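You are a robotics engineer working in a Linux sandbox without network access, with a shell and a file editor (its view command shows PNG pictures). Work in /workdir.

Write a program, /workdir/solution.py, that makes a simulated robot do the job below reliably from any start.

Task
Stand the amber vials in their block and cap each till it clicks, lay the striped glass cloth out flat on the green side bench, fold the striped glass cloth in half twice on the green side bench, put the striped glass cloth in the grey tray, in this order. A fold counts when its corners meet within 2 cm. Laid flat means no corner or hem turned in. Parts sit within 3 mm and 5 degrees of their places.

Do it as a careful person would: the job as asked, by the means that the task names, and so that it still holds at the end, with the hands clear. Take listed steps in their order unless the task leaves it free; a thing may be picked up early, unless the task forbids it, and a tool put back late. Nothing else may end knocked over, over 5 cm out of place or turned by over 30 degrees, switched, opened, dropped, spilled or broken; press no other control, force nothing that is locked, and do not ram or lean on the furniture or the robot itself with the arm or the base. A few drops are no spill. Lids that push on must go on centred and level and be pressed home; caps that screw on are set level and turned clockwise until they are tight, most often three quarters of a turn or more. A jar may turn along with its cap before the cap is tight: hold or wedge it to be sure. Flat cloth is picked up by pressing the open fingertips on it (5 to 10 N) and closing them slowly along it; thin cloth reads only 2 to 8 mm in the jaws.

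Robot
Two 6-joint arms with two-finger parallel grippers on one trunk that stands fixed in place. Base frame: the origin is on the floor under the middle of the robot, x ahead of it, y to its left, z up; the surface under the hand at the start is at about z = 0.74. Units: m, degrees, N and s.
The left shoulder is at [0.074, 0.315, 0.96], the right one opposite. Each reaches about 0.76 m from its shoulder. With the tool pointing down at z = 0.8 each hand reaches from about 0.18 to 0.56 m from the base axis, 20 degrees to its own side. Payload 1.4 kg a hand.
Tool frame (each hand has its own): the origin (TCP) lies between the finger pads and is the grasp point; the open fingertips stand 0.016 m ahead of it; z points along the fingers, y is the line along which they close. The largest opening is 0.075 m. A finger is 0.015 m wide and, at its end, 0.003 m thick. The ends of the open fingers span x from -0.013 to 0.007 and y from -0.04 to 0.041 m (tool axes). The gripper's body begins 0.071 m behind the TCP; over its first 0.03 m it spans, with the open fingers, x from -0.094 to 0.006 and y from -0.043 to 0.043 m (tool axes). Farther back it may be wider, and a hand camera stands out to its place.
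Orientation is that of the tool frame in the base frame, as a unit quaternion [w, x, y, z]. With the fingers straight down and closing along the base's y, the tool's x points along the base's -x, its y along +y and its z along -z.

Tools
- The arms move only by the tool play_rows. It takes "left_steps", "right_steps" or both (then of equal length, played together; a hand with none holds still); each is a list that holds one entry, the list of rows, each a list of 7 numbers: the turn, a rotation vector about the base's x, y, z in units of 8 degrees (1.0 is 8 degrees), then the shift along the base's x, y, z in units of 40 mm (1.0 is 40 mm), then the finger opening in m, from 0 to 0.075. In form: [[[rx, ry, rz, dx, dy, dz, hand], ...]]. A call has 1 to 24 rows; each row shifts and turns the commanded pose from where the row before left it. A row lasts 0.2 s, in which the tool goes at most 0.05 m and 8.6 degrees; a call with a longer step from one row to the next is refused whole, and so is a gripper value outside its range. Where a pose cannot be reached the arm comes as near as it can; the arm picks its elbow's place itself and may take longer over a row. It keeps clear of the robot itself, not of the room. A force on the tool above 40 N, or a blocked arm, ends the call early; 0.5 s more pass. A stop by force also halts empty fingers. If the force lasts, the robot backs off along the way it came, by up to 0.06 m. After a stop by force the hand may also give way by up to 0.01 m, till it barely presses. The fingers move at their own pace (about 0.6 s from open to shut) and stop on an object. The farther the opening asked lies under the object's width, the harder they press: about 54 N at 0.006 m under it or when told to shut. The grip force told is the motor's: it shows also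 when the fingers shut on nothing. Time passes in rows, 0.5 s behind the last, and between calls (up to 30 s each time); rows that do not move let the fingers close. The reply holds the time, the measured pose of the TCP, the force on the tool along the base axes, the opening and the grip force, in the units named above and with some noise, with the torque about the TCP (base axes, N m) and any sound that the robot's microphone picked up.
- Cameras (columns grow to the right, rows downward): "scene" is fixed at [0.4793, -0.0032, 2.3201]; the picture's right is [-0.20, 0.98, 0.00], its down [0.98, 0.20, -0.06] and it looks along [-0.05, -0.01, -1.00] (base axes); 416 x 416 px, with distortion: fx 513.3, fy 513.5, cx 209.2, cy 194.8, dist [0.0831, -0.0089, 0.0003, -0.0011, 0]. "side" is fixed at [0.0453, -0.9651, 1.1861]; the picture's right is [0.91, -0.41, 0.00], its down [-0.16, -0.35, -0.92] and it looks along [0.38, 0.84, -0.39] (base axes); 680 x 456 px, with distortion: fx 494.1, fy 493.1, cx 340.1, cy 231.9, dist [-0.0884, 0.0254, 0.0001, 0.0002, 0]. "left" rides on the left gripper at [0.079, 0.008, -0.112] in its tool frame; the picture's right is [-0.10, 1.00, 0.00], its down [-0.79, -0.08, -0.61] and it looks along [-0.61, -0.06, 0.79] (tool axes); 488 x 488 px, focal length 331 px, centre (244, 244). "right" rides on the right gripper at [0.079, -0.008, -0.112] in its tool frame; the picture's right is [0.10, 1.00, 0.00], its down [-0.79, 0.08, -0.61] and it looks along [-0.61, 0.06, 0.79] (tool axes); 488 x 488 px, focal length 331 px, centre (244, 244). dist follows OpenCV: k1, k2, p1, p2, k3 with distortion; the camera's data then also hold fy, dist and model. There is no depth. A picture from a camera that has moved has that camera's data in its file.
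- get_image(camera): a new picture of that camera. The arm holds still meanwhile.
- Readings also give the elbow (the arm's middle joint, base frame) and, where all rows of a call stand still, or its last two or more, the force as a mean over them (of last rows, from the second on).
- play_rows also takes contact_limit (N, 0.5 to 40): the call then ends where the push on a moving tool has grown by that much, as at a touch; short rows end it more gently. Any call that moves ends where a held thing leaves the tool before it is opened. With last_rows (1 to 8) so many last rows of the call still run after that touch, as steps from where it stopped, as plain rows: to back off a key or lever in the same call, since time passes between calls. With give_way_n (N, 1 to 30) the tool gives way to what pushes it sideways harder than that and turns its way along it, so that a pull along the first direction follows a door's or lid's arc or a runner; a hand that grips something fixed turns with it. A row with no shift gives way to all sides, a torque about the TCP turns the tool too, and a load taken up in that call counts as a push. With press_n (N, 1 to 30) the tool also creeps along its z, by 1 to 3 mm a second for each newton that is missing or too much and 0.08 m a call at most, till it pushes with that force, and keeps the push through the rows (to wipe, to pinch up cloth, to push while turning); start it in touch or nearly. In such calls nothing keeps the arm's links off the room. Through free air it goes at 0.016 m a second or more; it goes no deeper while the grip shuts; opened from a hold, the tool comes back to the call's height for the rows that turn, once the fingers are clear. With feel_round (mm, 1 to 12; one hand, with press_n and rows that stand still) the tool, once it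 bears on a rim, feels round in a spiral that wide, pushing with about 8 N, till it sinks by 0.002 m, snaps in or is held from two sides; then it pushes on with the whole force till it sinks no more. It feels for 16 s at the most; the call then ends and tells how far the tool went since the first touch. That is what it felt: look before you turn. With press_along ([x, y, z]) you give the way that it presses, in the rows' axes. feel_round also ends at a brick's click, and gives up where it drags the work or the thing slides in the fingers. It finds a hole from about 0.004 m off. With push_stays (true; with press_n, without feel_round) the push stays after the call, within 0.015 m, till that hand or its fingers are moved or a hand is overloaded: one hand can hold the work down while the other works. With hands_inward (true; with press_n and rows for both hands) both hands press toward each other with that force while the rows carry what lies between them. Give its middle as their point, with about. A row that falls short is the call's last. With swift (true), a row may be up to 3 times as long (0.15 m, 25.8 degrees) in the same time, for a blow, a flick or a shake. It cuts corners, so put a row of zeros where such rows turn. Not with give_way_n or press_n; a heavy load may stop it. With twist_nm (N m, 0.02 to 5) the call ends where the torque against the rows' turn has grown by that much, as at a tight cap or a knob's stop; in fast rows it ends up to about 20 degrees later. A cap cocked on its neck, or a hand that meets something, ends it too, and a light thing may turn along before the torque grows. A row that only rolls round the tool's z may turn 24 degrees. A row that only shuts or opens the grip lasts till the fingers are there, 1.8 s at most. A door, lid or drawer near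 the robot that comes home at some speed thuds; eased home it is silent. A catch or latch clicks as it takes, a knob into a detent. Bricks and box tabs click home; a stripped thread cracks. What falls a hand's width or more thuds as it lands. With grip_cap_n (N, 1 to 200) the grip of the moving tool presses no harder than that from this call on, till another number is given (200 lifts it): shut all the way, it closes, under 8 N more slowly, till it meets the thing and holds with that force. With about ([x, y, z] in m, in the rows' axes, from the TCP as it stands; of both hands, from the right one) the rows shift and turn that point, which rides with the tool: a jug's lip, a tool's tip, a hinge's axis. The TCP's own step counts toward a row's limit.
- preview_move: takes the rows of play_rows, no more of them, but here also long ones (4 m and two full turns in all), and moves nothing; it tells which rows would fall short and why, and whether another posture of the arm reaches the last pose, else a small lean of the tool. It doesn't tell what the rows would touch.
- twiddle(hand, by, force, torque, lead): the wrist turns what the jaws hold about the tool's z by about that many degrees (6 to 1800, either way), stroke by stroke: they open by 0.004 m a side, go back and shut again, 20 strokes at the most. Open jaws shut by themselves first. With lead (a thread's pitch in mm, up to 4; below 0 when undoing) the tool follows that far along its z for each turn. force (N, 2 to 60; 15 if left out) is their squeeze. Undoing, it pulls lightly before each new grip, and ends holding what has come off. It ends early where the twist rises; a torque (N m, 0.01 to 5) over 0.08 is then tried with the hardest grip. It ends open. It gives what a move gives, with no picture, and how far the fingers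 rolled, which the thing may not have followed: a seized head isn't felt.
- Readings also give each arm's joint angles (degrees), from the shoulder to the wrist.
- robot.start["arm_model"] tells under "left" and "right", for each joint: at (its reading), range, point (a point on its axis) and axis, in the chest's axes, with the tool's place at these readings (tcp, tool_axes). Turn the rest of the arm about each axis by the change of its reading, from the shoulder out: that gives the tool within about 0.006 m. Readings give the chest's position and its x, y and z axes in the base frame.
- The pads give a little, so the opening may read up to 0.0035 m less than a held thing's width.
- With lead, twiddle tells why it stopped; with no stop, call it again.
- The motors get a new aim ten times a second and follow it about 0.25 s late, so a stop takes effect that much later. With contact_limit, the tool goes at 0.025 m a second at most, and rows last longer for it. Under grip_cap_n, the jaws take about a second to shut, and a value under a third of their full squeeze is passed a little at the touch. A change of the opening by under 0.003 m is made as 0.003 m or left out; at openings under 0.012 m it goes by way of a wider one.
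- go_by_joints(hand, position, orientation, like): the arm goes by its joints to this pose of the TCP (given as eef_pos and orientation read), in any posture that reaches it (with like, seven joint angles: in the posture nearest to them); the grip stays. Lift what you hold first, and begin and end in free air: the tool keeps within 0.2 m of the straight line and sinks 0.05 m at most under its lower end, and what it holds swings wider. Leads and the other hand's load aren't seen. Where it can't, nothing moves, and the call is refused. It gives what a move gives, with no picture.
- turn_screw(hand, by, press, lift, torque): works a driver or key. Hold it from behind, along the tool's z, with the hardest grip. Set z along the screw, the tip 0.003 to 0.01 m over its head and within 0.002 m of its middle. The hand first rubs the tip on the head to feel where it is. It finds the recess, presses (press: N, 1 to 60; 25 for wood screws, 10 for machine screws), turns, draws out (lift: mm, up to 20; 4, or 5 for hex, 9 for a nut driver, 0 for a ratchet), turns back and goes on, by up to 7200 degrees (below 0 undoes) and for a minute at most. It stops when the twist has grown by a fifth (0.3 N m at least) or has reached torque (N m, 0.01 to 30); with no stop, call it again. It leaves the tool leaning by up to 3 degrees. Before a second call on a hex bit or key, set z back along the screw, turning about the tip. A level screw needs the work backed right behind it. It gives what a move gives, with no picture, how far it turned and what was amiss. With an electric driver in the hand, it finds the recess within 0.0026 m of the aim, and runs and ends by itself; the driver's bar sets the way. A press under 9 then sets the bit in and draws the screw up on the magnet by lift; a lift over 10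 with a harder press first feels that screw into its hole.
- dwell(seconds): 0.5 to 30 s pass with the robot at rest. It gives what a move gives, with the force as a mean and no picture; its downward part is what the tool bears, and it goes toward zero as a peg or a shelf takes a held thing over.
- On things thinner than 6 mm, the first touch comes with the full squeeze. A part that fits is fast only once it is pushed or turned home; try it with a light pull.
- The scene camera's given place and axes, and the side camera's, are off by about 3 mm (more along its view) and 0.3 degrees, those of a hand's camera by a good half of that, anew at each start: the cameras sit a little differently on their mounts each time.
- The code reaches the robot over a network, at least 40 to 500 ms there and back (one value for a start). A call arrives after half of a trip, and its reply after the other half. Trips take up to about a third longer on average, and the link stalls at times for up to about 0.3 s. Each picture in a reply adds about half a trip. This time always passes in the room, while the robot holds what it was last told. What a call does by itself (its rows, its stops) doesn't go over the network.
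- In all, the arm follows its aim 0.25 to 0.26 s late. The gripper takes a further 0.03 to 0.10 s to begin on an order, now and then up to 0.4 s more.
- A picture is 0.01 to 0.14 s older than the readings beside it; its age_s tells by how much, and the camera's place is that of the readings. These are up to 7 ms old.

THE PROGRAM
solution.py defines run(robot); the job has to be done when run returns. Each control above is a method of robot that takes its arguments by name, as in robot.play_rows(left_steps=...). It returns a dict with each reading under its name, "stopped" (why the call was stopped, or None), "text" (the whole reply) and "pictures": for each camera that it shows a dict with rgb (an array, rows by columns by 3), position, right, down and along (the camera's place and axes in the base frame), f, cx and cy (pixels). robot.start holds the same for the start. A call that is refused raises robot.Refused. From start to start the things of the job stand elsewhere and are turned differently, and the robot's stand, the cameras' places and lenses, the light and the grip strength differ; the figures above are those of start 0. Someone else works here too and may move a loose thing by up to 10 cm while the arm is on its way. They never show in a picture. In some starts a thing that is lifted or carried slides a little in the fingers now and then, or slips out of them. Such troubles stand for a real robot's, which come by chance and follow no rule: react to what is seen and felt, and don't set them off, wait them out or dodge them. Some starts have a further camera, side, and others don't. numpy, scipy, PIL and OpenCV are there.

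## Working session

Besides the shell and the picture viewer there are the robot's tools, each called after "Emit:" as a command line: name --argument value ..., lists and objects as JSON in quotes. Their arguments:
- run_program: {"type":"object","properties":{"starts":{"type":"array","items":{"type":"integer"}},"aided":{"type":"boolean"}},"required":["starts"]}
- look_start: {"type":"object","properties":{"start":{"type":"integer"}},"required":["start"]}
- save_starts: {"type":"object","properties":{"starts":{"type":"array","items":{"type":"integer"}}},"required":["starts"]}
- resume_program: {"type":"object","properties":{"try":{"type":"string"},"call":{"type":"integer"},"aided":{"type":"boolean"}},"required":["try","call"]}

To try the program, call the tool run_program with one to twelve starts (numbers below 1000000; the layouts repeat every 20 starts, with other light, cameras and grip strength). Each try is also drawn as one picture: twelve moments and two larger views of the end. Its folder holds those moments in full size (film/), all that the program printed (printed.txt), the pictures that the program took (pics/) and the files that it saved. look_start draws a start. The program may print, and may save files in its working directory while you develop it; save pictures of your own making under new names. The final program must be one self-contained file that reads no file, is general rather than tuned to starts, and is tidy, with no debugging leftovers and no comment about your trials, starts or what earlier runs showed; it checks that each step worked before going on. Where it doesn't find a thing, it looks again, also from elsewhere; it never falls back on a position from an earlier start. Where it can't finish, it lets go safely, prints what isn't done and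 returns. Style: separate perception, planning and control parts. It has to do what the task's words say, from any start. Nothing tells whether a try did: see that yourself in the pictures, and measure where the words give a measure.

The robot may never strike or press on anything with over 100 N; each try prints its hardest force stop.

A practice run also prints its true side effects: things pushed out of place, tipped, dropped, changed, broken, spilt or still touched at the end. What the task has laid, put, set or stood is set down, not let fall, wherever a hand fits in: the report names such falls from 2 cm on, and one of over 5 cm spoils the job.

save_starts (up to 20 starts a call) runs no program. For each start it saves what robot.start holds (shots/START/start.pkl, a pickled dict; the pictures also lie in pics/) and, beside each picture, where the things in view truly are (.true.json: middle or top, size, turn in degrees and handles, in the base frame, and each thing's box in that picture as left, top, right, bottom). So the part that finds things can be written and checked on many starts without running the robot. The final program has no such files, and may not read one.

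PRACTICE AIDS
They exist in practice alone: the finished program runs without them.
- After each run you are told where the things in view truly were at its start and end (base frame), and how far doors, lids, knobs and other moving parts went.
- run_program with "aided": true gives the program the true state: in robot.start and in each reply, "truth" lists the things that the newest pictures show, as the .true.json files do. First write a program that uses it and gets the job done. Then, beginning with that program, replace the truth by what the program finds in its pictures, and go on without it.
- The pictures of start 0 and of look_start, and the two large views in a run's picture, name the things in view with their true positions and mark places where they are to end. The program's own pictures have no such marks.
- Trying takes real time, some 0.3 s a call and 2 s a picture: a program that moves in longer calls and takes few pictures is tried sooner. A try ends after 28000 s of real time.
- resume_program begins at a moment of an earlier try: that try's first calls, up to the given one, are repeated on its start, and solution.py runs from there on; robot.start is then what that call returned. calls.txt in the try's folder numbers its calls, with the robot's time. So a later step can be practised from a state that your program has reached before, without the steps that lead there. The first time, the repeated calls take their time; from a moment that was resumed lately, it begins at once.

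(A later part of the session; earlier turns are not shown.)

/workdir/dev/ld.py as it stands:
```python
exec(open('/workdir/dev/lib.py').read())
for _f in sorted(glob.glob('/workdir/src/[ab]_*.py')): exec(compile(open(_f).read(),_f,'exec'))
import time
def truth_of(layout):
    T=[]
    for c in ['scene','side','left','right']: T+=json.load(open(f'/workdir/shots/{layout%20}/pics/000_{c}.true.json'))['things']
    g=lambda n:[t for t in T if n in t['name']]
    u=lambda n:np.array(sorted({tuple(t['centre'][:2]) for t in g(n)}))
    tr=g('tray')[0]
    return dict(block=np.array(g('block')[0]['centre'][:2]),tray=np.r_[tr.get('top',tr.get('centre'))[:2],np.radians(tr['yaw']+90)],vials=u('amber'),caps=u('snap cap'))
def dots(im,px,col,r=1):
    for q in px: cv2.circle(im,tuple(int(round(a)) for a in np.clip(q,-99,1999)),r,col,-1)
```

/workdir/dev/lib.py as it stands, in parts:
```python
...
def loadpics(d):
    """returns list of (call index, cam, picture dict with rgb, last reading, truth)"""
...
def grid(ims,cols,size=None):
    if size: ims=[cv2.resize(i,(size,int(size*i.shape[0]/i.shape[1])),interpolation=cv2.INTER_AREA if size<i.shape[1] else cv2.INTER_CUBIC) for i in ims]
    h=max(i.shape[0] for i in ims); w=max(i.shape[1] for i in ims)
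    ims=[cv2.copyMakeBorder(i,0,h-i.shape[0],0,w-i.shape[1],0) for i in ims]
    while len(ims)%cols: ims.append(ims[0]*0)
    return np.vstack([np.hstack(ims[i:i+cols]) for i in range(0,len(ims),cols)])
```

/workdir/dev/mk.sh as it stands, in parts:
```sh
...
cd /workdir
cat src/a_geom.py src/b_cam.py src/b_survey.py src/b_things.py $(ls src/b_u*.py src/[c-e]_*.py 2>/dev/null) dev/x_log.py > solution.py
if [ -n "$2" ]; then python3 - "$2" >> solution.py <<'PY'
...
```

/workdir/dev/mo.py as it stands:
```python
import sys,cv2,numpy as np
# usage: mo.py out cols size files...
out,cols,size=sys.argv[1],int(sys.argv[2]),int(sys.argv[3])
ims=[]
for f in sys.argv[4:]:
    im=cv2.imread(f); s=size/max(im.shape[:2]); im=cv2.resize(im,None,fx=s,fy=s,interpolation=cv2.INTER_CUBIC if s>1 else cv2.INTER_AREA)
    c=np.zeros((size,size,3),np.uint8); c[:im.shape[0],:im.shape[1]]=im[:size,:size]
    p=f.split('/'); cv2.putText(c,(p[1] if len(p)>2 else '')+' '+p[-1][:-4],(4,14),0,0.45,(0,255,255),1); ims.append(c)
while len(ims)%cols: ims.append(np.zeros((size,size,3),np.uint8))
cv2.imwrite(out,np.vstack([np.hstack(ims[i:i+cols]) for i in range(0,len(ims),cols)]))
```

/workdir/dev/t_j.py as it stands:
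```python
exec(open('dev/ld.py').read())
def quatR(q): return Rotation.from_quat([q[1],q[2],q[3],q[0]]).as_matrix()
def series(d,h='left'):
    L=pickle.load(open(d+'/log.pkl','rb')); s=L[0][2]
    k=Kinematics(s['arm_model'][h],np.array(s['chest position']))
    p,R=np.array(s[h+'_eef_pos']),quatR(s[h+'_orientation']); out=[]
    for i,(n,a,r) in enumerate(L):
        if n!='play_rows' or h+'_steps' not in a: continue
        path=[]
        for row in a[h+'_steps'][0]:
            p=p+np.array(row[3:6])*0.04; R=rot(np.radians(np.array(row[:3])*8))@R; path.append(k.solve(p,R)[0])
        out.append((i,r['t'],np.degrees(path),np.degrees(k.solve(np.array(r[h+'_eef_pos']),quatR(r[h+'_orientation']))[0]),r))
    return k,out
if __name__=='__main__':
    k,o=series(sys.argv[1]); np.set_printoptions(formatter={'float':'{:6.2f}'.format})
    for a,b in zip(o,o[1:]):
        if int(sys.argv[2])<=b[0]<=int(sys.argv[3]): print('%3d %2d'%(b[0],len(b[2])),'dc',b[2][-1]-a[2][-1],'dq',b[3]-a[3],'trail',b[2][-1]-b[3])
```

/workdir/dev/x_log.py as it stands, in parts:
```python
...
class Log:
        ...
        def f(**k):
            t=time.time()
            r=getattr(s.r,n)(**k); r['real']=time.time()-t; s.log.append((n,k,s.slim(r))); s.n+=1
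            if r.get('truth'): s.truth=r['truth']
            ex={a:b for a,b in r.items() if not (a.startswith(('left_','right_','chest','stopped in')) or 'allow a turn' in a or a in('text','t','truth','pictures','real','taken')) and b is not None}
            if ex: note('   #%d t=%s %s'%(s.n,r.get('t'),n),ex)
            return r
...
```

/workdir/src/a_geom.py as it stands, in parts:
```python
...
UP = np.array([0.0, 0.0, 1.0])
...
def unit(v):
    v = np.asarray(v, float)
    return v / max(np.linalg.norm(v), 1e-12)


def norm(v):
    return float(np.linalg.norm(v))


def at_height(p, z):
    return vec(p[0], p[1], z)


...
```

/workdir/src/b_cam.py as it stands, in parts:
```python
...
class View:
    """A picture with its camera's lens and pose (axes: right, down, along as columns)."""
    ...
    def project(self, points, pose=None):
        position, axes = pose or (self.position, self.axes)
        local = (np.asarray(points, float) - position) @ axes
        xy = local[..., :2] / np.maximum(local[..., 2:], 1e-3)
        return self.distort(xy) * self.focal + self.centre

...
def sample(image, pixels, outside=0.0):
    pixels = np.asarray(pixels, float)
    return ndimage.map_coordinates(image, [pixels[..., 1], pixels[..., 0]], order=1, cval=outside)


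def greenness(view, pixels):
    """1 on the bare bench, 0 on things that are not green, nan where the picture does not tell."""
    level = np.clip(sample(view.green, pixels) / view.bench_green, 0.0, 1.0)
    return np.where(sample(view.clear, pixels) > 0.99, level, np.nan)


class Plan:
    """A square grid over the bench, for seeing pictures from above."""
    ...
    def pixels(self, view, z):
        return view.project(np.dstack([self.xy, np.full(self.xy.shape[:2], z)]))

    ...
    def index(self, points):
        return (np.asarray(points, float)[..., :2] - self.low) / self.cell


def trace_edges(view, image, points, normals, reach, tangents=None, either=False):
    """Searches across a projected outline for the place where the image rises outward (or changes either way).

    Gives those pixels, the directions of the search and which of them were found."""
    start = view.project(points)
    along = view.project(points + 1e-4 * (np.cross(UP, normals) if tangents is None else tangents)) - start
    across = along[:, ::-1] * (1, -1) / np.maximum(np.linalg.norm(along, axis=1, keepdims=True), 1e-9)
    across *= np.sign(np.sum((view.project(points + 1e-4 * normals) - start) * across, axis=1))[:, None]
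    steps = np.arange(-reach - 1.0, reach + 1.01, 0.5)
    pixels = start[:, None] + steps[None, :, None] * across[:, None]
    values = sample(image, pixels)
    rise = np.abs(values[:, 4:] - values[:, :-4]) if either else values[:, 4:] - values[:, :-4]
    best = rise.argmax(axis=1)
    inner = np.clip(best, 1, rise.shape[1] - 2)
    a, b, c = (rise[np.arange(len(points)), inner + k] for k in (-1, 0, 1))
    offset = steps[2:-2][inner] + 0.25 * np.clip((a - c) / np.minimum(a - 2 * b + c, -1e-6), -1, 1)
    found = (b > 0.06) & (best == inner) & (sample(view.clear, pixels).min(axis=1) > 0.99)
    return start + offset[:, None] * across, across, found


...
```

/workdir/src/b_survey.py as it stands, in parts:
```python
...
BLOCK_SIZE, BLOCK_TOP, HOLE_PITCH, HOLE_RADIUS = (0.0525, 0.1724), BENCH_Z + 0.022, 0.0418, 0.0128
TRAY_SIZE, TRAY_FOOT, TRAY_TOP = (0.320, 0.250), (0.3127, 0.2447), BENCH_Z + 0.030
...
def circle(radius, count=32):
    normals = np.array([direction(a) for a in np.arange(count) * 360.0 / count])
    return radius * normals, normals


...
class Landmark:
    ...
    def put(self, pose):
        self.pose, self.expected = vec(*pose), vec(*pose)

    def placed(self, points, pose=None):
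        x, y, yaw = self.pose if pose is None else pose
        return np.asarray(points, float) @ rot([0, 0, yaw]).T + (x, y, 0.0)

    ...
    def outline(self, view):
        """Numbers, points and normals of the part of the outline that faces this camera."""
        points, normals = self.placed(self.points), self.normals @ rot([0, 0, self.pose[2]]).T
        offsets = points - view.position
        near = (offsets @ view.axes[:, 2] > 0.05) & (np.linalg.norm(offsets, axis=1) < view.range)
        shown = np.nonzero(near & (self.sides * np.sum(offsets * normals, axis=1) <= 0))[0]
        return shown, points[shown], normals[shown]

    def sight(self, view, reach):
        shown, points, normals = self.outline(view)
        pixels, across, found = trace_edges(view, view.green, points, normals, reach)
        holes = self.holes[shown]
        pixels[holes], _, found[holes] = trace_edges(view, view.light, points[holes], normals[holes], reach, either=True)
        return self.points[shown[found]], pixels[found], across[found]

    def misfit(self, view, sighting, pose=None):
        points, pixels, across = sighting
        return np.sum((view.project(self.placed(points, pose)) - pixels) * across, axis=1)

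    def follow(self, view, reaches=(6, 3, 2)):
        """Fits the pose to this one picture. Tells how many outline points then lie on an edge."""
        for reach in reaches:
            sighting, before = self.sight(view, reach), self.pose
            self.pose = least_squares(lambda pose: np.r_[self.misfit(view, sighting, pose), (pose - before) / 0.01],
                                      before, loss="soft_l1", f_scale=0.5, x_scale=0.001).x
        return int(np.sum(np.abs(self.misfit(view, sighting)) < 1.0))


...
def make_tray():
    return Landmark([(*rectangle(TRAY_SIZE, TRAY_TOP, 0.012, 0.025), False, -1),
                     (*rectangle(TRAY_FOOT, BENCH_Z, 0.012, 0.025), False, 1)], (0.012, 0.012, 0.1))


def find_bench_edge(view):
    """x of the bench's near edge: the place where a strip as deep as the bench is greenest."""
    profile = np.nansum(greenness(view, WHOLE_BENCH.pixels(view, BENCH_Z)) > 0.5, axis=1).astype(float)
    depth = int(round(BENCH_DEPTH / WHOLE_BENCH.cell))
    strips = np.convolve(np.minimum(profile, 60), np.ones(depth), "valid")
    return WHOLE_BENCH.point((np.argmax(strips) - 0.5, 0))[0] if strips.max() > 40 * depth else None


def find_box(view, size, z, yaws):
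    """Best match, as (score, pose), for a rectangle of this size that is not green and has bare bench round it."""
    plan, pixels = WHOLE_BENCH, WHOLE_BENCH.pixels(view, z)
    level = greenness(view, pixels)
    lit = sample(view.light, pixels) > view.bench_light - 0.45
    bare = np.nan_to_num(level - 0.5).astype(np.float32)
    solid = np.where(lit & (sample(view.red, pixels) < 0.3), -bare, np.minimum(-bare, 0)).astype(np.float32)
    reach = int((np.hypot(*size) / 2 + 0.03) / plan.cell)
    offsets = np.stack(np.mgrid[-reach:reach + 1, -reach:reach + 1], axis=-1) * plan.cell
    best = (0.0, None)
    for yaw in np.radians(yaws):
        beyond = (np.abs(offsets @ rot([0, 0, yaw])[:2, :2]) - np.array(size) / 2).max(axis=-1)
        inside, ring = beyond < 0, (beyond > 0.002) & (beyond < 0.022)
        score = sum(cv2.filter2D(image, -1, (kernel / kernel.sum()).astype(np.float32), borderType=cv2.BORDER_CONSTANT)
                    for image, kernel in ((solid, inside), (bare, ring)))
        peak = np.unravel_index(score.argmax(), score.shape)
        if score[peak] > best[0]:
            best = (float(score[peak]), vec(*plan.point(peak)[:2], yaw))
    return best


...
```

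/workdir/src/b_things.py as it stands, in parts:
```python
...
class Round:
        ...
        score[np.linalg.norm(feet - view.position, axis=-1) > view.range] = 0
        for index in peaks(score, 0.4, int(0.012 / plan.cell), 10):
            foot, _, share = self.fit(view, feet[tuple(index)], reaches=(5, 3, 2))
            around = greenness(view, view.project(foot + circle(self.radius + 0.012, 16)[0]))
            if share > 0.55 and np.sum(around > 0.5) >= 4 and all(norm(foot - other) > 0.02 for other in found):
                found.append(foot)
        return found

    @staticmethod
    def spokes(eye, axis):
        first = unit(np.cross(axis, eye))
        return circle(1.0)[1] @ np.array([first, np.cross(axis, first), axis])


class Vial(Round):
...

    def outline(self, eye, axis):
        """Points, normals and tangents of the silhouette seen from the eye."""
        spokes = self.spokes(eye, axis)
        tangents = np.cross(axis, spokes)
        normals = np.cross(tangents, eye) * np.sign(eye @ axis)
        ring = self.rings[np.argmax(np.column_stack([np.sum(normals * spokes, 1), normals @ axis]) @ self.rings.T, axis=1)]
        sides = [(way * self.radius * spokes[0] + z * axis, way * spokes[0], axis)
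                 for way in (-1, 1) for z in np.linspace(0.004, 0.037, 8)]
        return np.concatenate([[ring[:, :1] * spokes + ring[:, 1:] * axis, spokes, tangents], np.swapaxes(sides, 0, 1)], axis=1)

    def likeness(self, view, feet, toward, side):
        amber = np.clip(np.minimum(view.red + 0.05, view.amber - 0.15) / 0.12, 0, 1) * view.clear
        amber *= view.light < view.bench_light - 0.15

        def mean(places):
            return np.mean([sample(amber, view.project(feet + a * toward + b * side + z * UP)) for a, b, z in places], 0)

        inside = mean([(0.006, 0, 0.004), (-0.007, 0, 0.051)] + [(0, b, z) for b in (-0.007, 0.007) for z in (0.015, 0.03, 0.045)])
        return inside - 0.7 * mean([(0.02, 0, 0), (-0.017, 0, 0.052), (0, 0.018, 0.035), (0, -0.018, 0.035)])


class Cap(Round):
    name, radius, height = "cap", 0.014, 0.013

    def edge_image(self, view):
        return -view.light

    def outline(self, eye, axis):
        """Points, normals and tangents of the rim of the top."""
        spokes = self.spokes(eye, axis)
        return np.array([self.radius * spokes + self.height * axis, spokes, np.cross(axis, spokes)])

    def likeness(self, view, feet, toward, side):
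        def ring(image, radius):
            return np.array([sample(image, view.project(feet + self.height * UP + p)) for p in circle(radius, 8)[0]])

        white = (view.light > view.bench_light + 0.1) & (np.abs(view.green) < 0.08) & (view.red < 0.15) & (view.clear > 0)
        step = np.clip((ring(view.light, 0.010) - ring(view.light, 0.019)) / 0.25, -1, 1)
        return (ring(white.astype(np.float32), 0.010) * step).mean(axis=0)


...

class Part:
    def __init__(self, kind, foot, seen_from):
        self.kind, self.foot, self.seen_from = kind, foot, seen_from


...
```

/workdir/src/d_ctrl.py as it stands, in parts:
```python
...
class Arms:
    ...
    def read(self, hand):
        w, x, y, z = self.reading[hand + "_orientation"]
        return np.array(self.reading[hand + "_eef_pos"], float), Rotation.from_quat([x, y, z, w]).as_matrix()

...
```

Emit:
run_program --starts '[3,5,16,19]'

```text
start 3: the program ran to its end; ended at 459 s after 279 calls; force stops 0; side effects: amber vial1 is still touched; picture: runs/012_start3/film.png
truly, at the start (base frame, m): amber vial middle [0.589, 0.37, 0.766], turned -1.0 degrees; amber vial middle [0.299, 0.215, 0.766], turned -170.0 degrees; amber vial middle [0.594, 0.02, 0.766], turned -37.0 degrees; amber vial middle [0.457, 0.054, 0.766], turned -140.0 degrees; white snap cap middle [0.333, 0.09, 0.746], turned -95.0 degrees; white snap cap middle [0.347, 0.157, 0.746], turned 167.0 degrees; white snap cap middle [0.52, 0.288, 0.746], turned -81.0 degrees; white snap cap middle [0.371, 0.25, 0.746], turned 100.0 degrees; striped glass cloth middle [0.508, -0.197, 0.761], its own corners [[0.609, -0.224, 0.741], [0.53, -0.302, 0.758], [0.479, -0.16, 0.791], [0.506, -0.051, 0.746]], 24%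 lying open; grey tray top [0.476, -0.535, 0.744], turned -71.0 degrees; long vial block middle [0.442, 0.18, 0.751], turned -90.0 degrees
truly, at the end (base frame, m): amber vial middle [0.589, 0.37, 0.766], turned -1.0 degrees; amber vial middle [0.437, 0.201, 0.809], turned -136.0 degrees; amber vial middle [0.594, 0.02, 0.766], turned -37.0 degrees; amber vial middle [0.457, 0.054, 0.766], turned -140.0 degrees; white snap cap middle [0.333, 0.09, 0.746], turned -95.0 degrees; white snap cap middle [0.347, 0.157, 0.746], turned 167.0 degrees; white snap cap middle [0.52, 0.288, 0.746], turned -81.0 degrees; white snap cap middle [0.371, 0.25, 0.746], turned 100.0 degrees; striped glass cloth middle [0.508, -0.197, 0.761], its own corners [[0.609, -0.224, 0.741], [0.53, -0.302, 0.758], [0.479, -0.16, 0.791], [0.506, -0.051, 0.746]], 24% lying open; grey tray top [0.476, -0.535, 0.744], turned -71.0 degrees; long vial block middle [0.438, 0.18, 0.751], turned -91.0 degrees; grey tray middle [0.476, -0.535, 0.755], turned -71.0 degrees

start 5: the program ran to its end; ended at 512 s after 284 calls; force stops 0; side effects: amber vial0 is still touched; picture: runs/012_start5/film.png
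truly, at the start (base frame, m): amber vial middle [0.258, 0.205, 0.766], turned -9.0 degrees; amber vial middle [0.273, 0.491, 0.766], turned -31.0 degrees; amber vial middle [0.413, 0.296, 0.766], turned -133.0 degrees; amber vial middle [0.57, 0.171, 0.766], turned 60.0 degrees; white snap cap middle [0.489, 0.101, 0.746], turned 49.0 degrees; white snap cap middle [0.411, 0.352, 0.746], turned 86.0 degrees; white snap cap middle [0.316, 0.122, 0.746], turned 114.0 degrees; white snap cap middle [0.25, 0.27, 0.746], turned -152.0 degrees; striped glass cloth middle [0.382, -0.09, 0.762], its own corners [[0.491, -0.076, 0.741], [0.468, -0.182, 0.741], [0.373, -0.079, 0.777], [0.285, 0.022, 0.741]], 28% lying open; green side bench top [0.442, -0.09, 0.74], turned -90.0 degrees; grey tray top [0.391, -0.409, 0.744], turned -105.0 degrees; long vial block middle [0.342, 0.28, 0.751], turned -90.0 degrees; grey tray middle [0.391, -0.409, 0.755], turned -105.0 degrees
truly, at the end (base frame, m): amber vial middle [0.325, 0.308, 0.816], turned 15.0 degrees; amber vial middle [0.273, 0.491, 0.766], turned -31.0 degrees; amber vial middle [0.413, 0.296, 0.766], turned -133.0 degrees; amber vial middle [0.57, 0.171, 0.766], turned 60.0 degrees; white snap cap middle [0.489, 0.101, 0.746], turned 49.0 degrees; white snap cap middle [0.411, 0.352, 0.746], turned 86.0 degrees; white snap cap middle [0.316, 0.122, 0.746], turned 114.0 degrees; white snap cap middle [0.25, 0.27, 0.746], turned -152.0 degrees; striped glass cloth middle [0.382, -0.09, 0.762], its own corners [[0.491, -0.076, 0.741], [0.468, -0.182, 0.741], [0.373, -0.079, 0.777], [0.285, 0.022, 0.741]], 28% lying open; green side bench top [0.442, -0.09, 0.74], turned -90.0 degrees; grey tray top [0.391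, -0.409, 0.744], turned -105.0 degrees; long vial block middle [0.326, 0.286, 0.751], turned -84.0 degrees; grey tray middle [0.391, -0.409, 0.755], turned -105.0 degrees

start 16: the program ran to its end; ended at 429 s after 285 calls; force stops 0; side effects: amber vial3 is still touched; picture: runs/012_start16/film.png
truly, at the start (base frame, m): amber vial middle [0.381, 0.581, 0.766], turned 13.0 degrees; amber vial middle [0.554, 0.512, 0.766], turned 167.0 degrees; amber vial middle [0.365, 0.385, 0.766], turned 48.0 degrees; amber vial middle [0.319, 0.278, 0.766], turned 15.0 degrees; white snap cap middle [0.306, 0.455, 0.746], turned 66.0 degrees; white snap cap middle [0.335, 0.53, 0.746], turned -110.0 degrees; white snap cap middle [0.601, 0.393, 0.746], turned 14.0 degrees; white snap cap middle [0.386, 0.285, 0.746], turned 176.0 degrees; striped glass cloth middle [0.521, 0.083, 0.763], its own corners [[0.627, 0.048, 0.741], [0.546, -0.036, 0.741], [0.489, 0.108, 0.79], [0.51, 0.217, 0.743]], 24% lying open; grey tray top [0.527, -0.203, 0.744], turned -96.0 degrees; long vial block middle [0.442, 0.48, 0.751], turned -90.0 degrees; grey tray middle [0.527, -0.203, 0.755], turned -96.0 degrees
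truly, at the end (base frame, m): amber vial middle [0.381, 0.581, 0.766], turned 13.0 degrees; amber vial middle [0.554, 0.512, 0.766], turned 167.0 degrees; amber vial middle [0.365, 0.385, 0.766], turned 48.0 degrees; amber vial middle [0.419, 0.507, 0.817], turned 17.0 degrees; white snap cap middle [0.335, 0.53, 0.746], turned -110.0 degrees; white snap cap middle [0.601, 0.393, 0.746], turned 14.0 degrees; white snap cap middle [0.386, 0.285, 0.746], turned 176.0 degrees; striped glass cloth middle [0.521, 0.083, 0.763], its own corners [[0.627, 0.048, 0.741], [0.546, -0.036, 0.741], [0.489, 0.108, 0.79], [0.51, 0.217, 0.743]], 24% lying open; grey tray top [0.527, -0.203, 0.744], turned -96.0 degrees; long vial block middle [0.427, 0.481, 0.751], turned -94.0 degrees

start 19: the program ran to its end; ended at 26 s after 20 calls; force stops 0; side effects: none; picture: runs/012_start19/film.png
truly, at the start (base frame, m): amber vial middle [0.632, 0.423, 0.766], turned 143.0 degrees; amber vial middle [0.579, 0.15, 0.766], turned 159.0 degrees; amber vial middle [0.501, 0.142, 0.766], turned 86.0 degrees; amber vial middle [0.463, 0.19, 0.766], turned 121.0 degrees; white snap cap middle [0.339, 0.314, 0.746], turned 53.0 degrees; white snap cap middle [0.631, 0.298, 0.746], turned -12.0 degrees; white snap cap middle [0.351, 0.622, 0.746], turned 97.0 degrees; white snap cap middle [0.541, 0.504, 0.746], turned -93.0 degrees; striped glass cloth middle [0.44, 0.0, 0.762], its own corners [[0.555, 0.022, 0.741], [0.534, -0.083, 0.741], [0.411, -0.009, 0.793], [0.326, 0.11, 0.741]], 27% lying open; green side bench top [0.542, 0.01, 0.74], turned -90.0 degrees; grey tray top [0.558, -0.405, 0.744], turned -81.0 degrees; long vial block middle [0.442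, 0.38, 0.751], turned -90.0 degrees
truly, at the end (base frame, m): amber vial middle [0.632, 0.423, 0.766], turned 143.0 degrees; amber vial middle [0.579, 0.15, 0.766], turned 159.0 degrees; amber vial middle [0.501, 0.142, 0.766], turned 86.0 degrees; amber vial middle [0.463, 0.19, 0.766], turned 121.0 degrees; white snap cap middle [0.339, 0.314, 0.746], turned 53.0 degrees; white snap cap middle [0.631, 0.298, 0.746], turned -12.0 degrees; white snap cap middle [0.351, 0.622, 0.746], turned 97.0 degrees; white snap cap middle [0.541, 0.504, 0.746], turned -93.0 degrees; striped glass cloth middle [0.44, 0.0, 0.762], its own corners [[0.555, 0.022, 0.741], [0.534, -0.083, 0.741], [0.411, -0.009, 0.793], [0.326, 0.11, 0.741]], 27% lying open; green side bench top [0.542, 0.01, 0.74], turned -90.0 degrees; grey tray top [0.558, -0.405, 0.744], turned -81.0 degrees; long vial block middle [0.442, 0.38, 0.751], turned -90.0 degrees
=Workplace(R); W.calibrate(); A=W.arms; A.through([{'right':W.lookouts()['right']}])
                    ~~~~~~~~~~~^^
  File "solution.py", line 1031, in calibrate
    raise Trouble("the bench, the block or the tray was not found")
<run_path>.Trouble: the bench, the block or the tray was not found
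```

```bash
cd /workdir; for s in 3 5 16; do echo $s; grep RES runs/012_start$s/note.txt | sort -s -k2,2 | sed 's/RES //; s/  */ /g; s/\[ /[/g; s/ \]/]/g' | awk '{print}' | cut -c1-150; done | python3 -c "
import sys,re
for l in sys.stdin:
    if len(l)<5: print(l.strip()); continue
    n=[float(x) for x in re.findall(r'-?\d+\.?\d*',l.replace('d0','').replace('d1',''))]
    print(l[0],'m%4.1f'%((n[1]**2+n[2]**2)**.5),'z %4.1f %4.1f'%(n[5],n[8]),'seen %4.1f %4.1f'%(n[9],n[10]),'blk %4.1f %4.1f'%(n[15],n[16]),'t%2.0f'%n[18],end=' | ' if (c:=globals().get('c',0)+1)%2 else '\n')
"; grep -m3 -h "#" runs/012_start3/note.txt | cut -c1-400
```

```text
3
A m 3.8 z 12.7 -4.0 seen  3.0  0.3 blk -0.6  0.1 t20 | A m 1.2 z 13.5 -2.2 seen  3.2  0.5 blk -0.2 -0.2 t18
A m 0.9 z 14.2 -5.5 seen  3.3  0.8 blk -0.8  1.0 t20 | A m 1.7 z 14.0 -5.3 seen  3.7  1.5 blk -0.8  0.9 t20
A m 1.1 z 13.0 -3.1 seen  2.0  0.2 blk -0.1 -0.4 t 8 | A m 0.9 z 14.4 -3.0 seen  1.9 -0.4 blk -0.2 -2.5 t17
A m 2.2 z 14.8 -3.7 seen  2.4 -0.6 blk -1.2 -0.6 t 6 | A m 1.0 z 14.5 -3.4 seen  1.8 -0.4 blk -0.5 -2.3 t16
B m 6.6 z 12.5 10.4 seen  3.1  1.2 blk -1.0 -0.1 t 7 | B m 0.7 z 11.3 12.2 seen  4.1  2.3 blk -1.0 -1.5 t 7
B m 2.5 z 11.3 10.3 seen  3.9  0.5 blk -0.9  1.0 t 7 | B m 1.0 z 10.3 10.9 seen  4.3  0.3 blk -0.8  1.1 t 7
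B m 0.9 z 12.2  8.6 seen  3.1  0.5 blk -0.5  0.0 t 7 | B m 3.2 z 11.5 10.0 seen  3.0  0.6 blk -1.2 -0.4 t 7
B m 1.8 z 10.4 11.0 seen  1.7  2.1 blk -0.7 -0.2 t 7 | B m 1.5 z 11.9 11.0 seen  1.7 -1.7 blk -1.5 -0.0 t 7
C m 0.8 z 12.3  9.8 seen  2.9 -0.5 blk -0.0  0.3 t 7 | C m 1.7 z 12.0 10.3 seen  2.7 -0.4 blk -1.2 -0.4 t 7
C m 1.6 z 11.7  9.4 seen  3.1  0.1 blk -0.8  0.3 t 7 | C m 1.3 z 11.1 11.3 seen  6.2  1.0 blk -0.9 -1.2 t 7
C m 2.9 z 12.1  9.4 seen  2.8  0.3 blk -1.5  0.1 t 7 | C m 4.8 z 12.0  8.6 seen  2.8 -0.7 blk -0.5 -0.0 t 7
C m 1.8 z 11.4  9.4 seen  3.1 -0.3 blk -1.3  1.2 t 7 | C m 2.5 z 11.9  8.3 seen  3.1 -0.8 blk -1.5 -0.8 t 7
D m 1.1 z  8.9  4.8 seen  3.7 -0.0 blk  1.0  0.7 t 5 | D m 2.2 z 13.5 12.9 seen -2.3 -4.0 blk  1.1  1.3 t 5
D m 0.9 z 13.8 12.3 seen -0.1 -1.3 blk -0.0  0.4 t 5 | D m 1.0 z  9.1  5.4 seen  3.8 -0.4 blk  0.5 -0.2 t 5
D m 1.7 z 11.8  8.5 seen  2.8 -0.4 blk  0.5  1.2 t 5 | D m 2.4 z 12.4  4.9 seen  4.2  0.4 blk  0.3 -0.6 t 5
D m 0.9 z 11.9 12.5 seen  0.7 -2.4 blk  0.6  0.8 t 5 | D m 2.1 z 12.1  5.3 seen  4.1  0.0 blk  0.1  0.3 t 5
5
A m 1.7 z 16.1 -1.9 seen  2.7  0.1 blk -0.1 -0.1 t21 | A m 2.1 z 15.1 -2.1 seen  1.5 -0.5 blk -0.0 -0.1 t12
A m 2.6 z 14.7 -2.6 seen  4.5 -0.3 blk -0.1  0.7 t21 | A m 1.9 z 15.1 -3.0 seen  2.6 -0.7 blk  0.5 -1.3 t12
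A m 1.9 z 14.0 -1.4 seen  1.4 -0.7 blk  0.4  0.2 t12 | A m 3.2 z 15.3 -2.4 seen  3.2  0.2 blk -0.2  0.0 t 6
A m 2.8 z 14.9 -2.9 seen  2.6 -0.9 blk -0.4 -0.0 t 6 | A m 3.8 z 14.0  9.9 seen  7.0 -0.2 blk -2.9  1.9 t20
B m 3.5 z 11.3  8.6 seen  3.4 -0.1 blk  0.7  0.0 t 8 | B m 3.2 z 12.8 12.8 seen -1.0  1.0 blk -0.4 -0.8 t 8
B m 6.3 z 13.1  7.6 seen  3.7 -0.5 blk -1.1  0.3 t 8 | B m 5.9 z 14.4 14.5 seen -1.1  2.5 blk -0.9 -1.1 t 8
B m 2.6 z 11.1  6.9 seen  4.1  0.1 blk -0.4 -0.6 t 8 | B m 2.1 z 12.1  7.4 seen  4.0  0.1 blk -0.1 -0.0 t 8
B m 2.2 z 12.3  7.0 seen  4.2 -0.0 blk -0.0 -1.1 t 8 | B m 4.1 z 11.4 11.4 seen  7.6  1.5 blk  1.2  0.4 t 8
C m 1.1 z 13.5  9.0 seen  3.2  0.1 blk -0.2 -0.5 t 8 | C m 2.4 z 11.9  8.5 seen  3.5 -1.0 blk -0.1 -0.5 t 8
C m 2.9 z 12.9  9.9 seen  2.9  0.2 blk -0.1 -0.7 t 8 | C m 2.2 z 12.1  9.1 seen  2.7  0.2 blk -0.3  0.8 t 8
C m 2.9 z 10.9  8.4 seen  3.2 -1.0 blk -0.8 -0.1 t 8 | C m 3.4 z 12.8 12.5 seen -0.2 -1.2 blk -0.4 -1.1 t 8
C m 3.8 z 12.1 12.2 seen -0.6 -0.2 blk -0.4 -0.3 t 8 | C m 2.4 z 11.3 11.3 seen  4.5  1.5 blk -0.7 -0.2 t 8
D m 4.5 z 10.4  7.6 seen  4.0 -0.6 blk -0.7  0.8 t 6 | D m 2.8 z 11.2  5.0 seen  3.6 -0.8 blk  0.4 -1.1 t 6
D m 3.4 z 10.2  7.5 seen  4.0 -0.5 blk -0.2  0.6 t 6 | D m 0.4 z 12.8  7.1 seen  3.7 -0.7 blk  0.1  0.4 t 6
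D m 1.1 z 11.8  6.1 seen  4.2  0.1 blk  0.4 -0.5 t 6 | D m 3.5 z 14.4 12.8 seen -0.8  1.0 blk  0.1 -1.4 t 6
D m 3.3 z 12.0  5.6 seen  4.9 -0.7 blk -0.2 -0.1 t 6 | D m 2.9 z 13.7 11.0 seen -6.0  0.1 blk -0.5  0.0 t 6
16
A m 1.8 z 15.0 -1.9 seen  2.2  0.5 blk  1.0 -0.5 t20 | A m 2.7 z 16.0 -1.9 seen  2.4 -0.7 blk -0.8  0.3 t 5
A m 0.7 z 17.6 -3.2 seen  2.8 -0.0 blk -1.0  1.1 t20 | A m 3.1 z 13.3 -2.2 seen  2.8 -0.3 blk -0.2 -0.9 t16
A m 0.4 z 13.1 -3.1 seen  2.2 -0.9 blk  0.2 -0.5 t11 | A m 1.2 z 14.7 -2.8 seen -8.1  0.2 blk -1.2  2.0 t19
A m 1.3 z 14.3 -4.2 seen -0.1 -0.2 blk  1.2 -1.0 t20 | A m 2.2 z 15.3 -3.9 seen  0.5 -0.9 blk  0.3  0.5 t11
B m 1.6 z 13.8  8.7 seen  3.5  0.4 blk -0.7  0.0 t 6 | B m 1.1 z 13.4 13.5 seen -1.6  5.5 blk  1.1 -2.1 t 6
B m 3.8 z 15.1 13.2 seen  3.6  2.4 blk -1.0 -0.3 t 6 | B m 3.9 z 13.2 12.9 seen -3.3  1.0 blk  1.1 -2.2 t 6
B m 3.7 z 13.0 12.7 seen  1.0  0.2 blk -0.5 -1.0 t 6 | B m 1.1 z 12.0 10.9 seen -5.7 -1.6 blk -0.9 -0.4 t 6
B m 5.2 z 11.3 11.7 seen  0.3  3.5 blk -0.1 -1.3 t 7 | B m 4.7 z 13.4  9.8 seen  2.7 -0.3 blk -2.0 -0.9 t 6
C m 2.0 z 12.5  6.8 seen  3.9  0.1 blk -0.6 -1.0 t 6 | C m 1.7 z 13.5 13.6 seen  2.8  3.7 blk -0.2 -0.2 t 6
C m 0.4 z 13.1  7.9 seen  3.9  0.4 blk  0.4 -0.9 t 6 | C m 2.3 z 14.6 12.6 seen  5.5 -1.7 blk -1.4  0.1 t 6
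C m 1.4 z 11.9  7.9 seen  4.4  0.1 blk -1.4 -0.3 t 6 | C m 2.2 z 11.6 11.5 seen  0.5 -1.8 blk -0.7 -0.1 t 6
C m 2.0 z 10.1 11.0 seen  3.9 -0.5 blk -0.8  0.5 t 6 | C m 2.7 z 12.8  8.3 seen  4.3 -0.9 blk -0.6  0.4 t 6
D m 3.8 z 14.8 13.6 seen -2.0  1.0 blk  0.4 -0.1 t 4 | D m 1.3 z 13.7 14.1 seen  4.8  0.7 blk  0.3  0.6 t 4
D m 1.5 z 12.2  6.6 seen  4.2  0.5 blk -0.8  0.9 t 4 | D m 3.0 z 14.7 13.2 seen -3.8  5.6 blk  1.7 -2.0 t 4
D m 1.1 z 12.3 12.4 seen -0.4  0.3 blk -0.1 -0.3 t 4 | D m 1.6 z 12.9  6.9 seen -2.4 -0.8 blk -0.6  1.0 t 4
D m 2.8 z 10.8 11.6 seen -0.6  3.6 blk -0.1 -1.4 t 4 | D m 2.1 z 13.3 11.6 seen -4.6  5.2 blk  1.2 -1.9 t 4
   #42 t=64.0 play_rows {'the left tool went since the first touch': [0.0008, 0.0006, 0.0002]}
   #74 t=119.4 play_rows {'stopped': 'stopped in row 2 (left hand): it sank and bears again, or is held from two sides; the commanded pose is now the measured one', 'the left tool went since the first touch': [0.0011, 0.0015, -0.0155]}
   #106 t=178.3 play_rows {'the left tool went since the first touch': [0.001, 0.001, 0.0001]}
```

```bash
cd /workdir; ls runs/012_start19/pics | grep png | tr '\n' ' '; python3 dev/mo.py dev/v.png 4 380 $(ls runs/012_start19/pics/*scene.png)
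```

```text
000_left.png 000_right.png 000_scene.png 000_side.png 002_left.png 003_right.png 004_scene.png 005_side.png 007_left.png 008_right.png 010_scene.png 011_side.png 013_left.png 014_right.png 015_scene.png 016_side.png 019_left.png 020_right.png 021_scene.png 022_side.png 
```

View /workdir/dev/v.png

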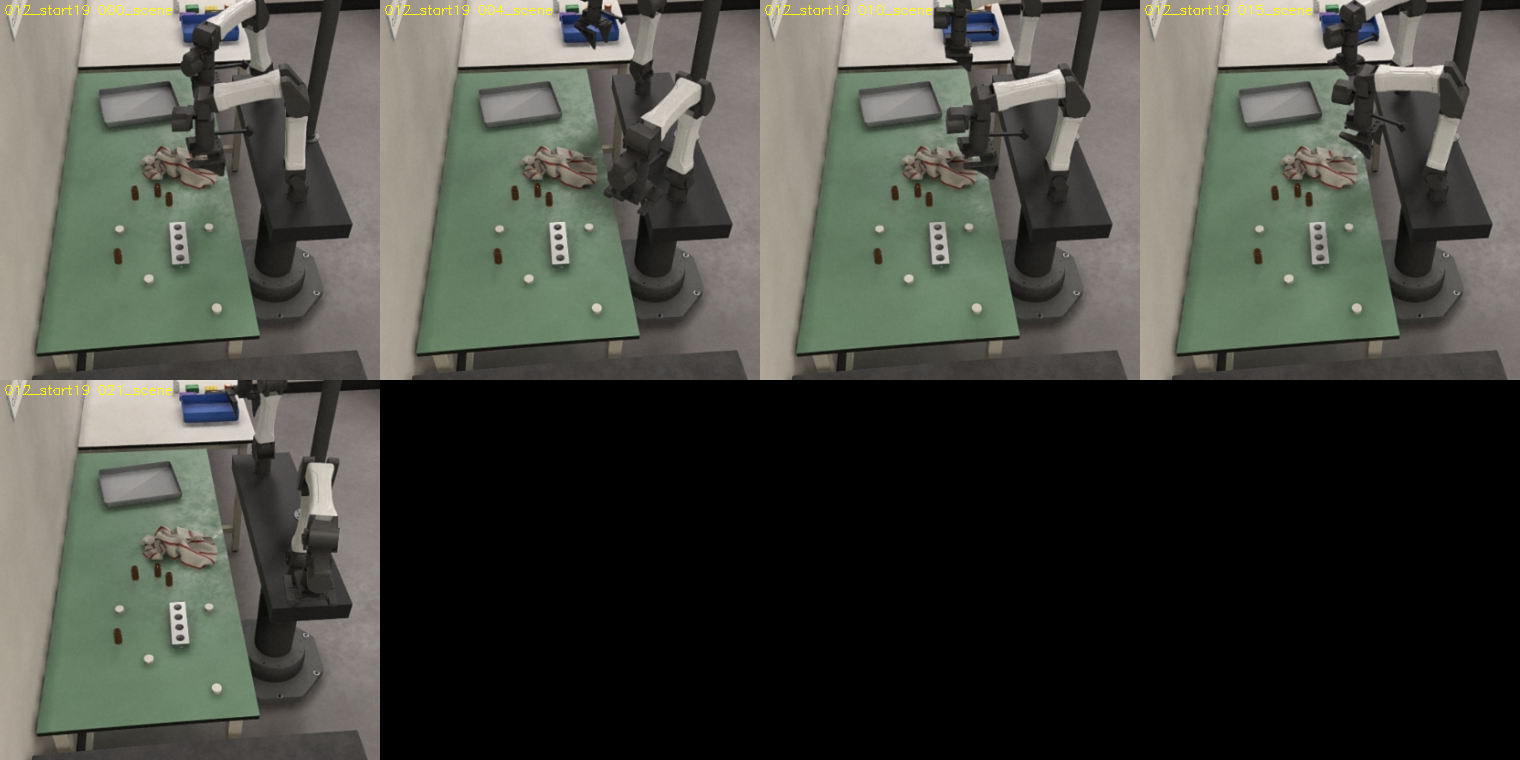

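```bash
cd /workdir; cat > dev/t_b.py <<'E'
exec(open('dev/ld.py').read())
L,pics=loadpics('runs/012_start19'); T=truth_of(19)
for i,c,p,_,_ in pics[:8]:
    if c in('scene','side'):
        v=View(p); print(c,find_bench_edge(v),v.bench_green,v.bench_light,find_box(v,BLOCK_SIZE,BLOCK_TOP,range(-30,31,10)),find_box(v,TRAY_SIZE,TRAY_TOP-.01,range(-45,46,5)), sample(v.light,v.project([at_height(T['tray'],.75)])))
o=[]
for st in range(20):
    s=pickle.load(open(f'shots/{st}/start.pkl','rb')); T=truth_of(st); v=View(s['pictures']['scene'])
    b=find_box(v,BLOCK_SIZE,BLOCK_TOP,range(-30,31,10)); t=find_box(v,TRAY_SIZE,TRAY_TOP-.01,range(-45,46,5))
    o.append('%d: %.2f(%.0f) %.2f(%.0f) %s'%(st,b[0],norm(b[1][:2]-T['block'])*1e3,t[0],norm(t[1][:2]-T['tray'][:2])*1e3,'S' if 'side' in s['pictures'] else ''))
print(*o,sep=' | ')
E
python3 dev/t_b.py
python3 - <<'E'
import sys; sys.argv=['x']
__name__='m'
exec(open('dev/t_j.py').read())
import pickle
L=pickle.load(open('runs/012_start3/log.pkl','rb'))
for i,(n,a,r) in enumerate(L):
    if 'feel_round' in a and i<180:
        nx=[x for x in L[i+1:i+4] if x[0]=='play_rows'][0]
        print(i,bool(r['stopped']),r['left_force'],'cmd',np.sum(nx[1]['left_steps'][0],0)[3:6]*40,'got',(np.array(nx[2]['left_eef_pos'])-r['left_eef_pos'])*1e3)
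E
```

```text
scene 0.24 0.20592141151428223 4.7572455406188965 (0.7882102727890015, array([0.442, 0.38 , 0.   ])) (0.4286321699619293, array([ 0.566, -0.428,  0.175])) [5.036]
side 0.236 0.20078134536743164 4.530850887298584 (0.7117618918418884, array([0.438, 0.38 , 0.   ])) (0.37439146637916565, array([ 0.558, -0.436,  0.175])) [4.913]
scene 0.24 0.20145773887634277 4.771237373352051 (0.7443079948425293, array([0.442, 0.38 , 0.   ])) (0.4866398870944977, array([ 0.562, -0.428,  0.175])) [5.023]
side 0.236 0.19886068999767303 4.566963195800781 (0.6652435064315796, array([0.438, 0.38 , 0.   ])) (0.3962194621562958, array([ 0.558, -0.44 ,  0.175])) [4.906]
0: 0.76(4) 0.73(5) S | 1: 0.87(4) 0.34(462) S | 2: 0.46(727) 0.81(7) S | 3: 0.59(9) 0.74(5) S | 4: 0.72(12) 0.79(12) S | 5: 0.80(6) 0.46(5) S | 6: 0.61(4) 0.74(4) S | 7: 0.83(3) 0.66(8) S | 8: 0.83(8) 0.51(8) S | 9: 0.74(6) 0.41(13) S | 10: 0.88(3) 0.64(3) S | 11: 0.72(6) 0.78(9) S | 12: 0.82(3) 0.57(5) S | 13: 0.82(6) 0.68(10) S | 14: 0.79(2) 0.55(3) S | 15: 0.59(4) 0.79(4) S | 16: 0.85(4) 0.64(8) S | 17: 0.82(8) 0.56(6) S | 18: 0.74(10) 0.73(7) S | 19: 0.79(0) 0.43(24) S
42 False [-2.9, 0.6, 6.8] cmd [ 2.711 -0.858 37.781] got [-0.9  1.3 10.5]
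74 True [-0.3, 0.1, 0.5] cmd [ 6.05  -2.098 54.763] got [ 1.8  0.1 41.9]
106 False [-1.5, -0.3, 5.8] cmd [ 5.242 -1.098 41.757] got [ 0.6  0.9 14.9]
139 False [-3.4, 1.1, 6.2] cmd [ 5.615 -1.218 55.188] got [ 9.1 -0.8 30.4]
167 True [1.3, 0.4, -0.5] cmd [-3.313  1.224 54.03 ] got [-5.1  2.3 42. ]
```

```bash
cd /workdir; python3 - <<'E'
s=open('src/b_cam.py').read()
s=s.replace('''def trace_edges(view, image, points, normals, reach, tangents=None, either=False):
    """Searches across a projected outline for the place where the image rises outward (or changes either way).
''','''def trace_edges(view, image, points, normals, reach, tangents=None):
    """Searches across a projected outline for where the image rises outward, or a list of images changes either way.
''').replace('''    values = sample(image, pixels)
    rise = np.abs(values[:, 4:] - values[:, :-4]) if either else values[:, 4:] - values[:, :-4]
''','''    values = np.array([sample(layer, pixels) for layer in (image if isinstance(image, list) else [image])])
    rise = values[..., 4:] - values[..., :-4]
    rise = np.linalg.norm(rise, axis=0) if isinstance(image, list) else rise[0]
''')
open('src/b_cam.py','w').write(s)
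s=open('src/b_survey.py').read()
s=s.replace("trace_edges(view, view.light, points[holes], normals[holes], reach, either=True)","trace_edges(view, [view.light], points[holes], normals[holes], reach)")
s=s.replace('''    lit = sample(view.light, pixels) > view.bench_light - 0.45
    bare = np.nan_to_num(level - 0.5).astype(np.float32)
    solid = np.where(lit & (sample(view.red, pixels) < 0.3), -bare, np.minimum(-bare, 0)).astype(np.float32)
''','''    lit = np.clip((sample(view.light, pixels) - view.bench_light + 1.0) / 0.5, 0, 1)
    bare = np.nan_to_num(level - 0.5).astype(np.float32)
    solid = np.where(bare < 0, -bare * lit * (sample(view.red, pixels) < 0.3), -bare).astype(np.float32)
''')
s=s.replace('''Tells how many outline points then lie on an edge."""''','''Tells what share of the outline in view then lies on an edge."""''')
s=s.replace('''        return int(np.sum(np.abs(self.misfit(view, sighting)) < 1.0))
''','''        shown = np.sum(sample(view.clear, view.project(self.outline(view)[1])) > 0.99)
        return np.sum(np.abs(self.misfit(view, sighting)) < 1.0) / max(shown, 30)
''')
open('src/b_survey.py','w').write(s)
s=open('src/b_things.py').read()
a=s.index('    @staticmethod\n    def spokes'); b=s.index('class Part:')
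s=s[:a]+'''    def outline(self, eye, axis):
        """Points, normals and tangents of the silhouette seen from the eye."""
        first = unit(np.cross(axis, eye))
        spokes = circle(1.0)[1] @ np.array([first, np.cross(axis, first), axis])
        tangents = np.cross(axis, spokes)
        normals = np.cross(tangents, eye) * np.sign(eye @ axis)
        ring = self.rings[np.argmax(np.column_stack([np.sum(normals * spokes, 1), normals @ axis]) @ self.rings.T, axis=1)]
        sides = [(way * self.radius * first + z * axis, way * first, axis)
                 for way in (-1, 1) for z in np.arange(0.004, self.rings[1, 1] - 0.002, 0.0045)]
        return np.concatenate([[ring[:, :1] * spokes + ring[:, 1:] * axis, spokes, tangents], np.swapaxes(sides, 0, 1)], axis=1)


class Vial(Round):
    name, radius, height = "vial", 0.0123, 0.052
    rings = np.array([(0.0121, 0.0), (0.0123, 0.040), (0.0103, 0.052)])

    def edge_image(self, view):
        return 0.15 * np.minimum(view.light, view.bench_light) - np.minimum(view.red, 0.3)

    def likeness(self, view, feet, toward, side):
        amber = np.clip(np.minimum(view.red + 0.05, view.amber - 0.15) / 0.12, 0, 1) * view.clear
        amber *= view.light < view.bench_light - 0.15

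        def mean(places):
            return np.mean([sample(amber, view.project(feet + a * toward + b * side + z * UP)) for a, b, z in places], 0)

        inside = mean([(0.006, 0, 0.004), (-0.007, 0, 0.051)] + [(0, b, z) for b in (-0.007, 0.007) for z in (0.015, 0.03, 0.045)])
        return inside - 0.7 * mean([(0.02, 0, 0), (-0.017, 0, 0.052), (0, 0.018, 0.035), (0, -0.018, 0.035)])


class Cap(Round):
    name, radius, height = "cap", 0.014, 0.013
    rings = np.array([(0.014, 0.0), (0.014, 0.0122), (0.0133, 0.013)])

    def edge_image(self, view):
        return [0.2 * view.light, 1.5 * view.green, 0.7 * view.red]

    def likeness(self, view, feet, toward, side):
        def ring(image, radius):
            return np.array([sample(image, view.project(feet + self.height * UP + p)) for p in circle(radius, 8)[0]])

        white = (view.light > view.bench_light - 0.1) & (np.abs(view.green) < 0.08) & (view.red < 0.15) & (view.clear > 0)
        step = np.clip((ring(view.light, 0.010) - ring(view.light, 0.019)) / 0.25, -1, 1)
        return (ring(white.astype(np.float32), 0.010) * step).mean(axis=0)


VIAL, CAP = Vial(), Cap()


'''+s[b:]
open('src/b_things.py','w').write(s)
E
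python3 dev/t_b.py | tail -5; python3 dev/t_d.py | grep -v "cap 11"
```

```text
scene 0.24 0.20592141151428223 4.7572455406188965 (0.801045298576355, array([0.442, 0.38 , 0.   ])) (0.444169819355011, array([ 0.566, -0.428,  0.175])) [5.036]
side 0.236 0.20078134536743164 4.530850887298584 (0.735812783241272, array([0.438, 0.38 , 0.   ])) (0.39819857478141785, array([ 0.558, -0.44 ,  0.175])) [4.913]
scene 0.24 0.20145773887634277 4.771237373352051 (0.7615275382995605, array([0.442, 0.38 , 0.   ])) (0.4940658509731293, array([ 0.562, -0.428,  0.175])) [5.023]
side 0.236 0.19886068999767303 4.566963195800781 (0.6979182958602905, array([0.438, 0.38 , 0.   ])) (0.4103415906429291, array([ 0.558, -0.44 ,  0.175])) [4.906]
0: 0.76(4) 0.74(5) S | 1: 0.88(4) 0.35(458) S | 2: 0.47(618) 0.83(7) S | 3: 0.62(9) 0.75(5) S | 4: 0.73(12) 0.80(12) S | 5: 0.83(6) 0.49(5) S | 6: 0.61(4) 0.76(4) S | 7: 0.87(3) 0.66(6) S | 8: 0.83(8) 0.55(8) S | 9: 0.78(6) 0.42(9) S | 10: 0.88(3) 0.64(3) S | 11: 0.72(6) 0.80(9) S | 12: 0.84(3) 0.58(5) S | 13: 0.86(6) 0.70(10) S | 14: 0.80(2) 0.58(3) S | 15: 0.60(4) 0.81(4) S | 16: 0.86(4) 0.65(8) S | 17: 0.84(8) 0.58(9) S | 18: 0.75(10) 0.74(7) S | 19: 0.80(0) 0.44(24) S
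1 vial [102 103 101 101] 0 cap [104 103   2   0] 0 0.11s
2 vial [106 102 100 103] 0 cap [104 106 106 107] 0 0.11s
5 vial [103 103 108 102] 0 cap [104 104 109 102] 1 0.11s
6 vial [103 105 102 102] 0 cap [103 104 107 102] 1 0.13s
8 vial [105 101 103 100] 0 cap [105 105 105 107] 2 0.15s
9 vial [102 106 106 100] 0 cap [104 105 106 101] 1 0.15s
10 vial [100 102 100 100] 0 cap [103 103 104 105] 1 0.11s
  false 13 vial 11 [ 0.338 -0.114  0.74 ] 0.016640282687950435
13 vial [  0 102 105 103] 1 cap [105 101 104 100] 0 0.16s
vial 0 2 [-0.743  0.319] [0.075 0.006]
vial 0.25 38 [ 0.57  -0.236] [1.405 1.492]
vial 0.4 41 [ 0.793 -0.677] [1.195 1.787]
vial 1 25 [ 3.461 -0.54 ] [3.971 4.115]
cap 0 5 [ 0.315 -0.368] [0.531 1.396]
cap 0.25 66 [ 0.785 -0.079] [1.417 1.219]
cap 0.4 59 [ 0.509 -0.168] [1.313 1.145]
cap 1 25 [ 3.292 -0.13 ] [4.371 4.256]
```

```bash
cd /workdir; cat > dev/t_b2.py <<'E'
exec(open('dev/ld.py').read())
ims=[]
for st in (19,5,9,1,8):
    s=pickle.load(open(f'shots/{st}/start.pkl','rb')); T=truth_of(st)
    if st==19: v=View(loadpics('runs/012_start19')[1][6][2])
    else: v=View(s['pictures']['scene'])
    pl=Plan(T['tray'][:2]-.25,T['tray'][:2]+.25,0.002); px=pl.pixels(v,TRAY_TOP-.01).astype(np.float32)
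    im=cv2.remap(v.rgb[:,:,::-1].copy(),px[...,0],px[...,1],1); g=(np.nan_to_num(greenness(v,px))*255).astype(np.uint8)
    mk=make_tray(); mk.put(T['tray']); dots(im,pl.index(mk.placed(mk.points))[:,::-1],(0,255,255),0)
    ims+=[im,cv2.cvtColor(g,8)]
cv2.imwrite('dev/v.png',grid(ims[0::2]+ims[1::2],5))
E
python3 dev/t_b2.py
```

```text
(no output)
```

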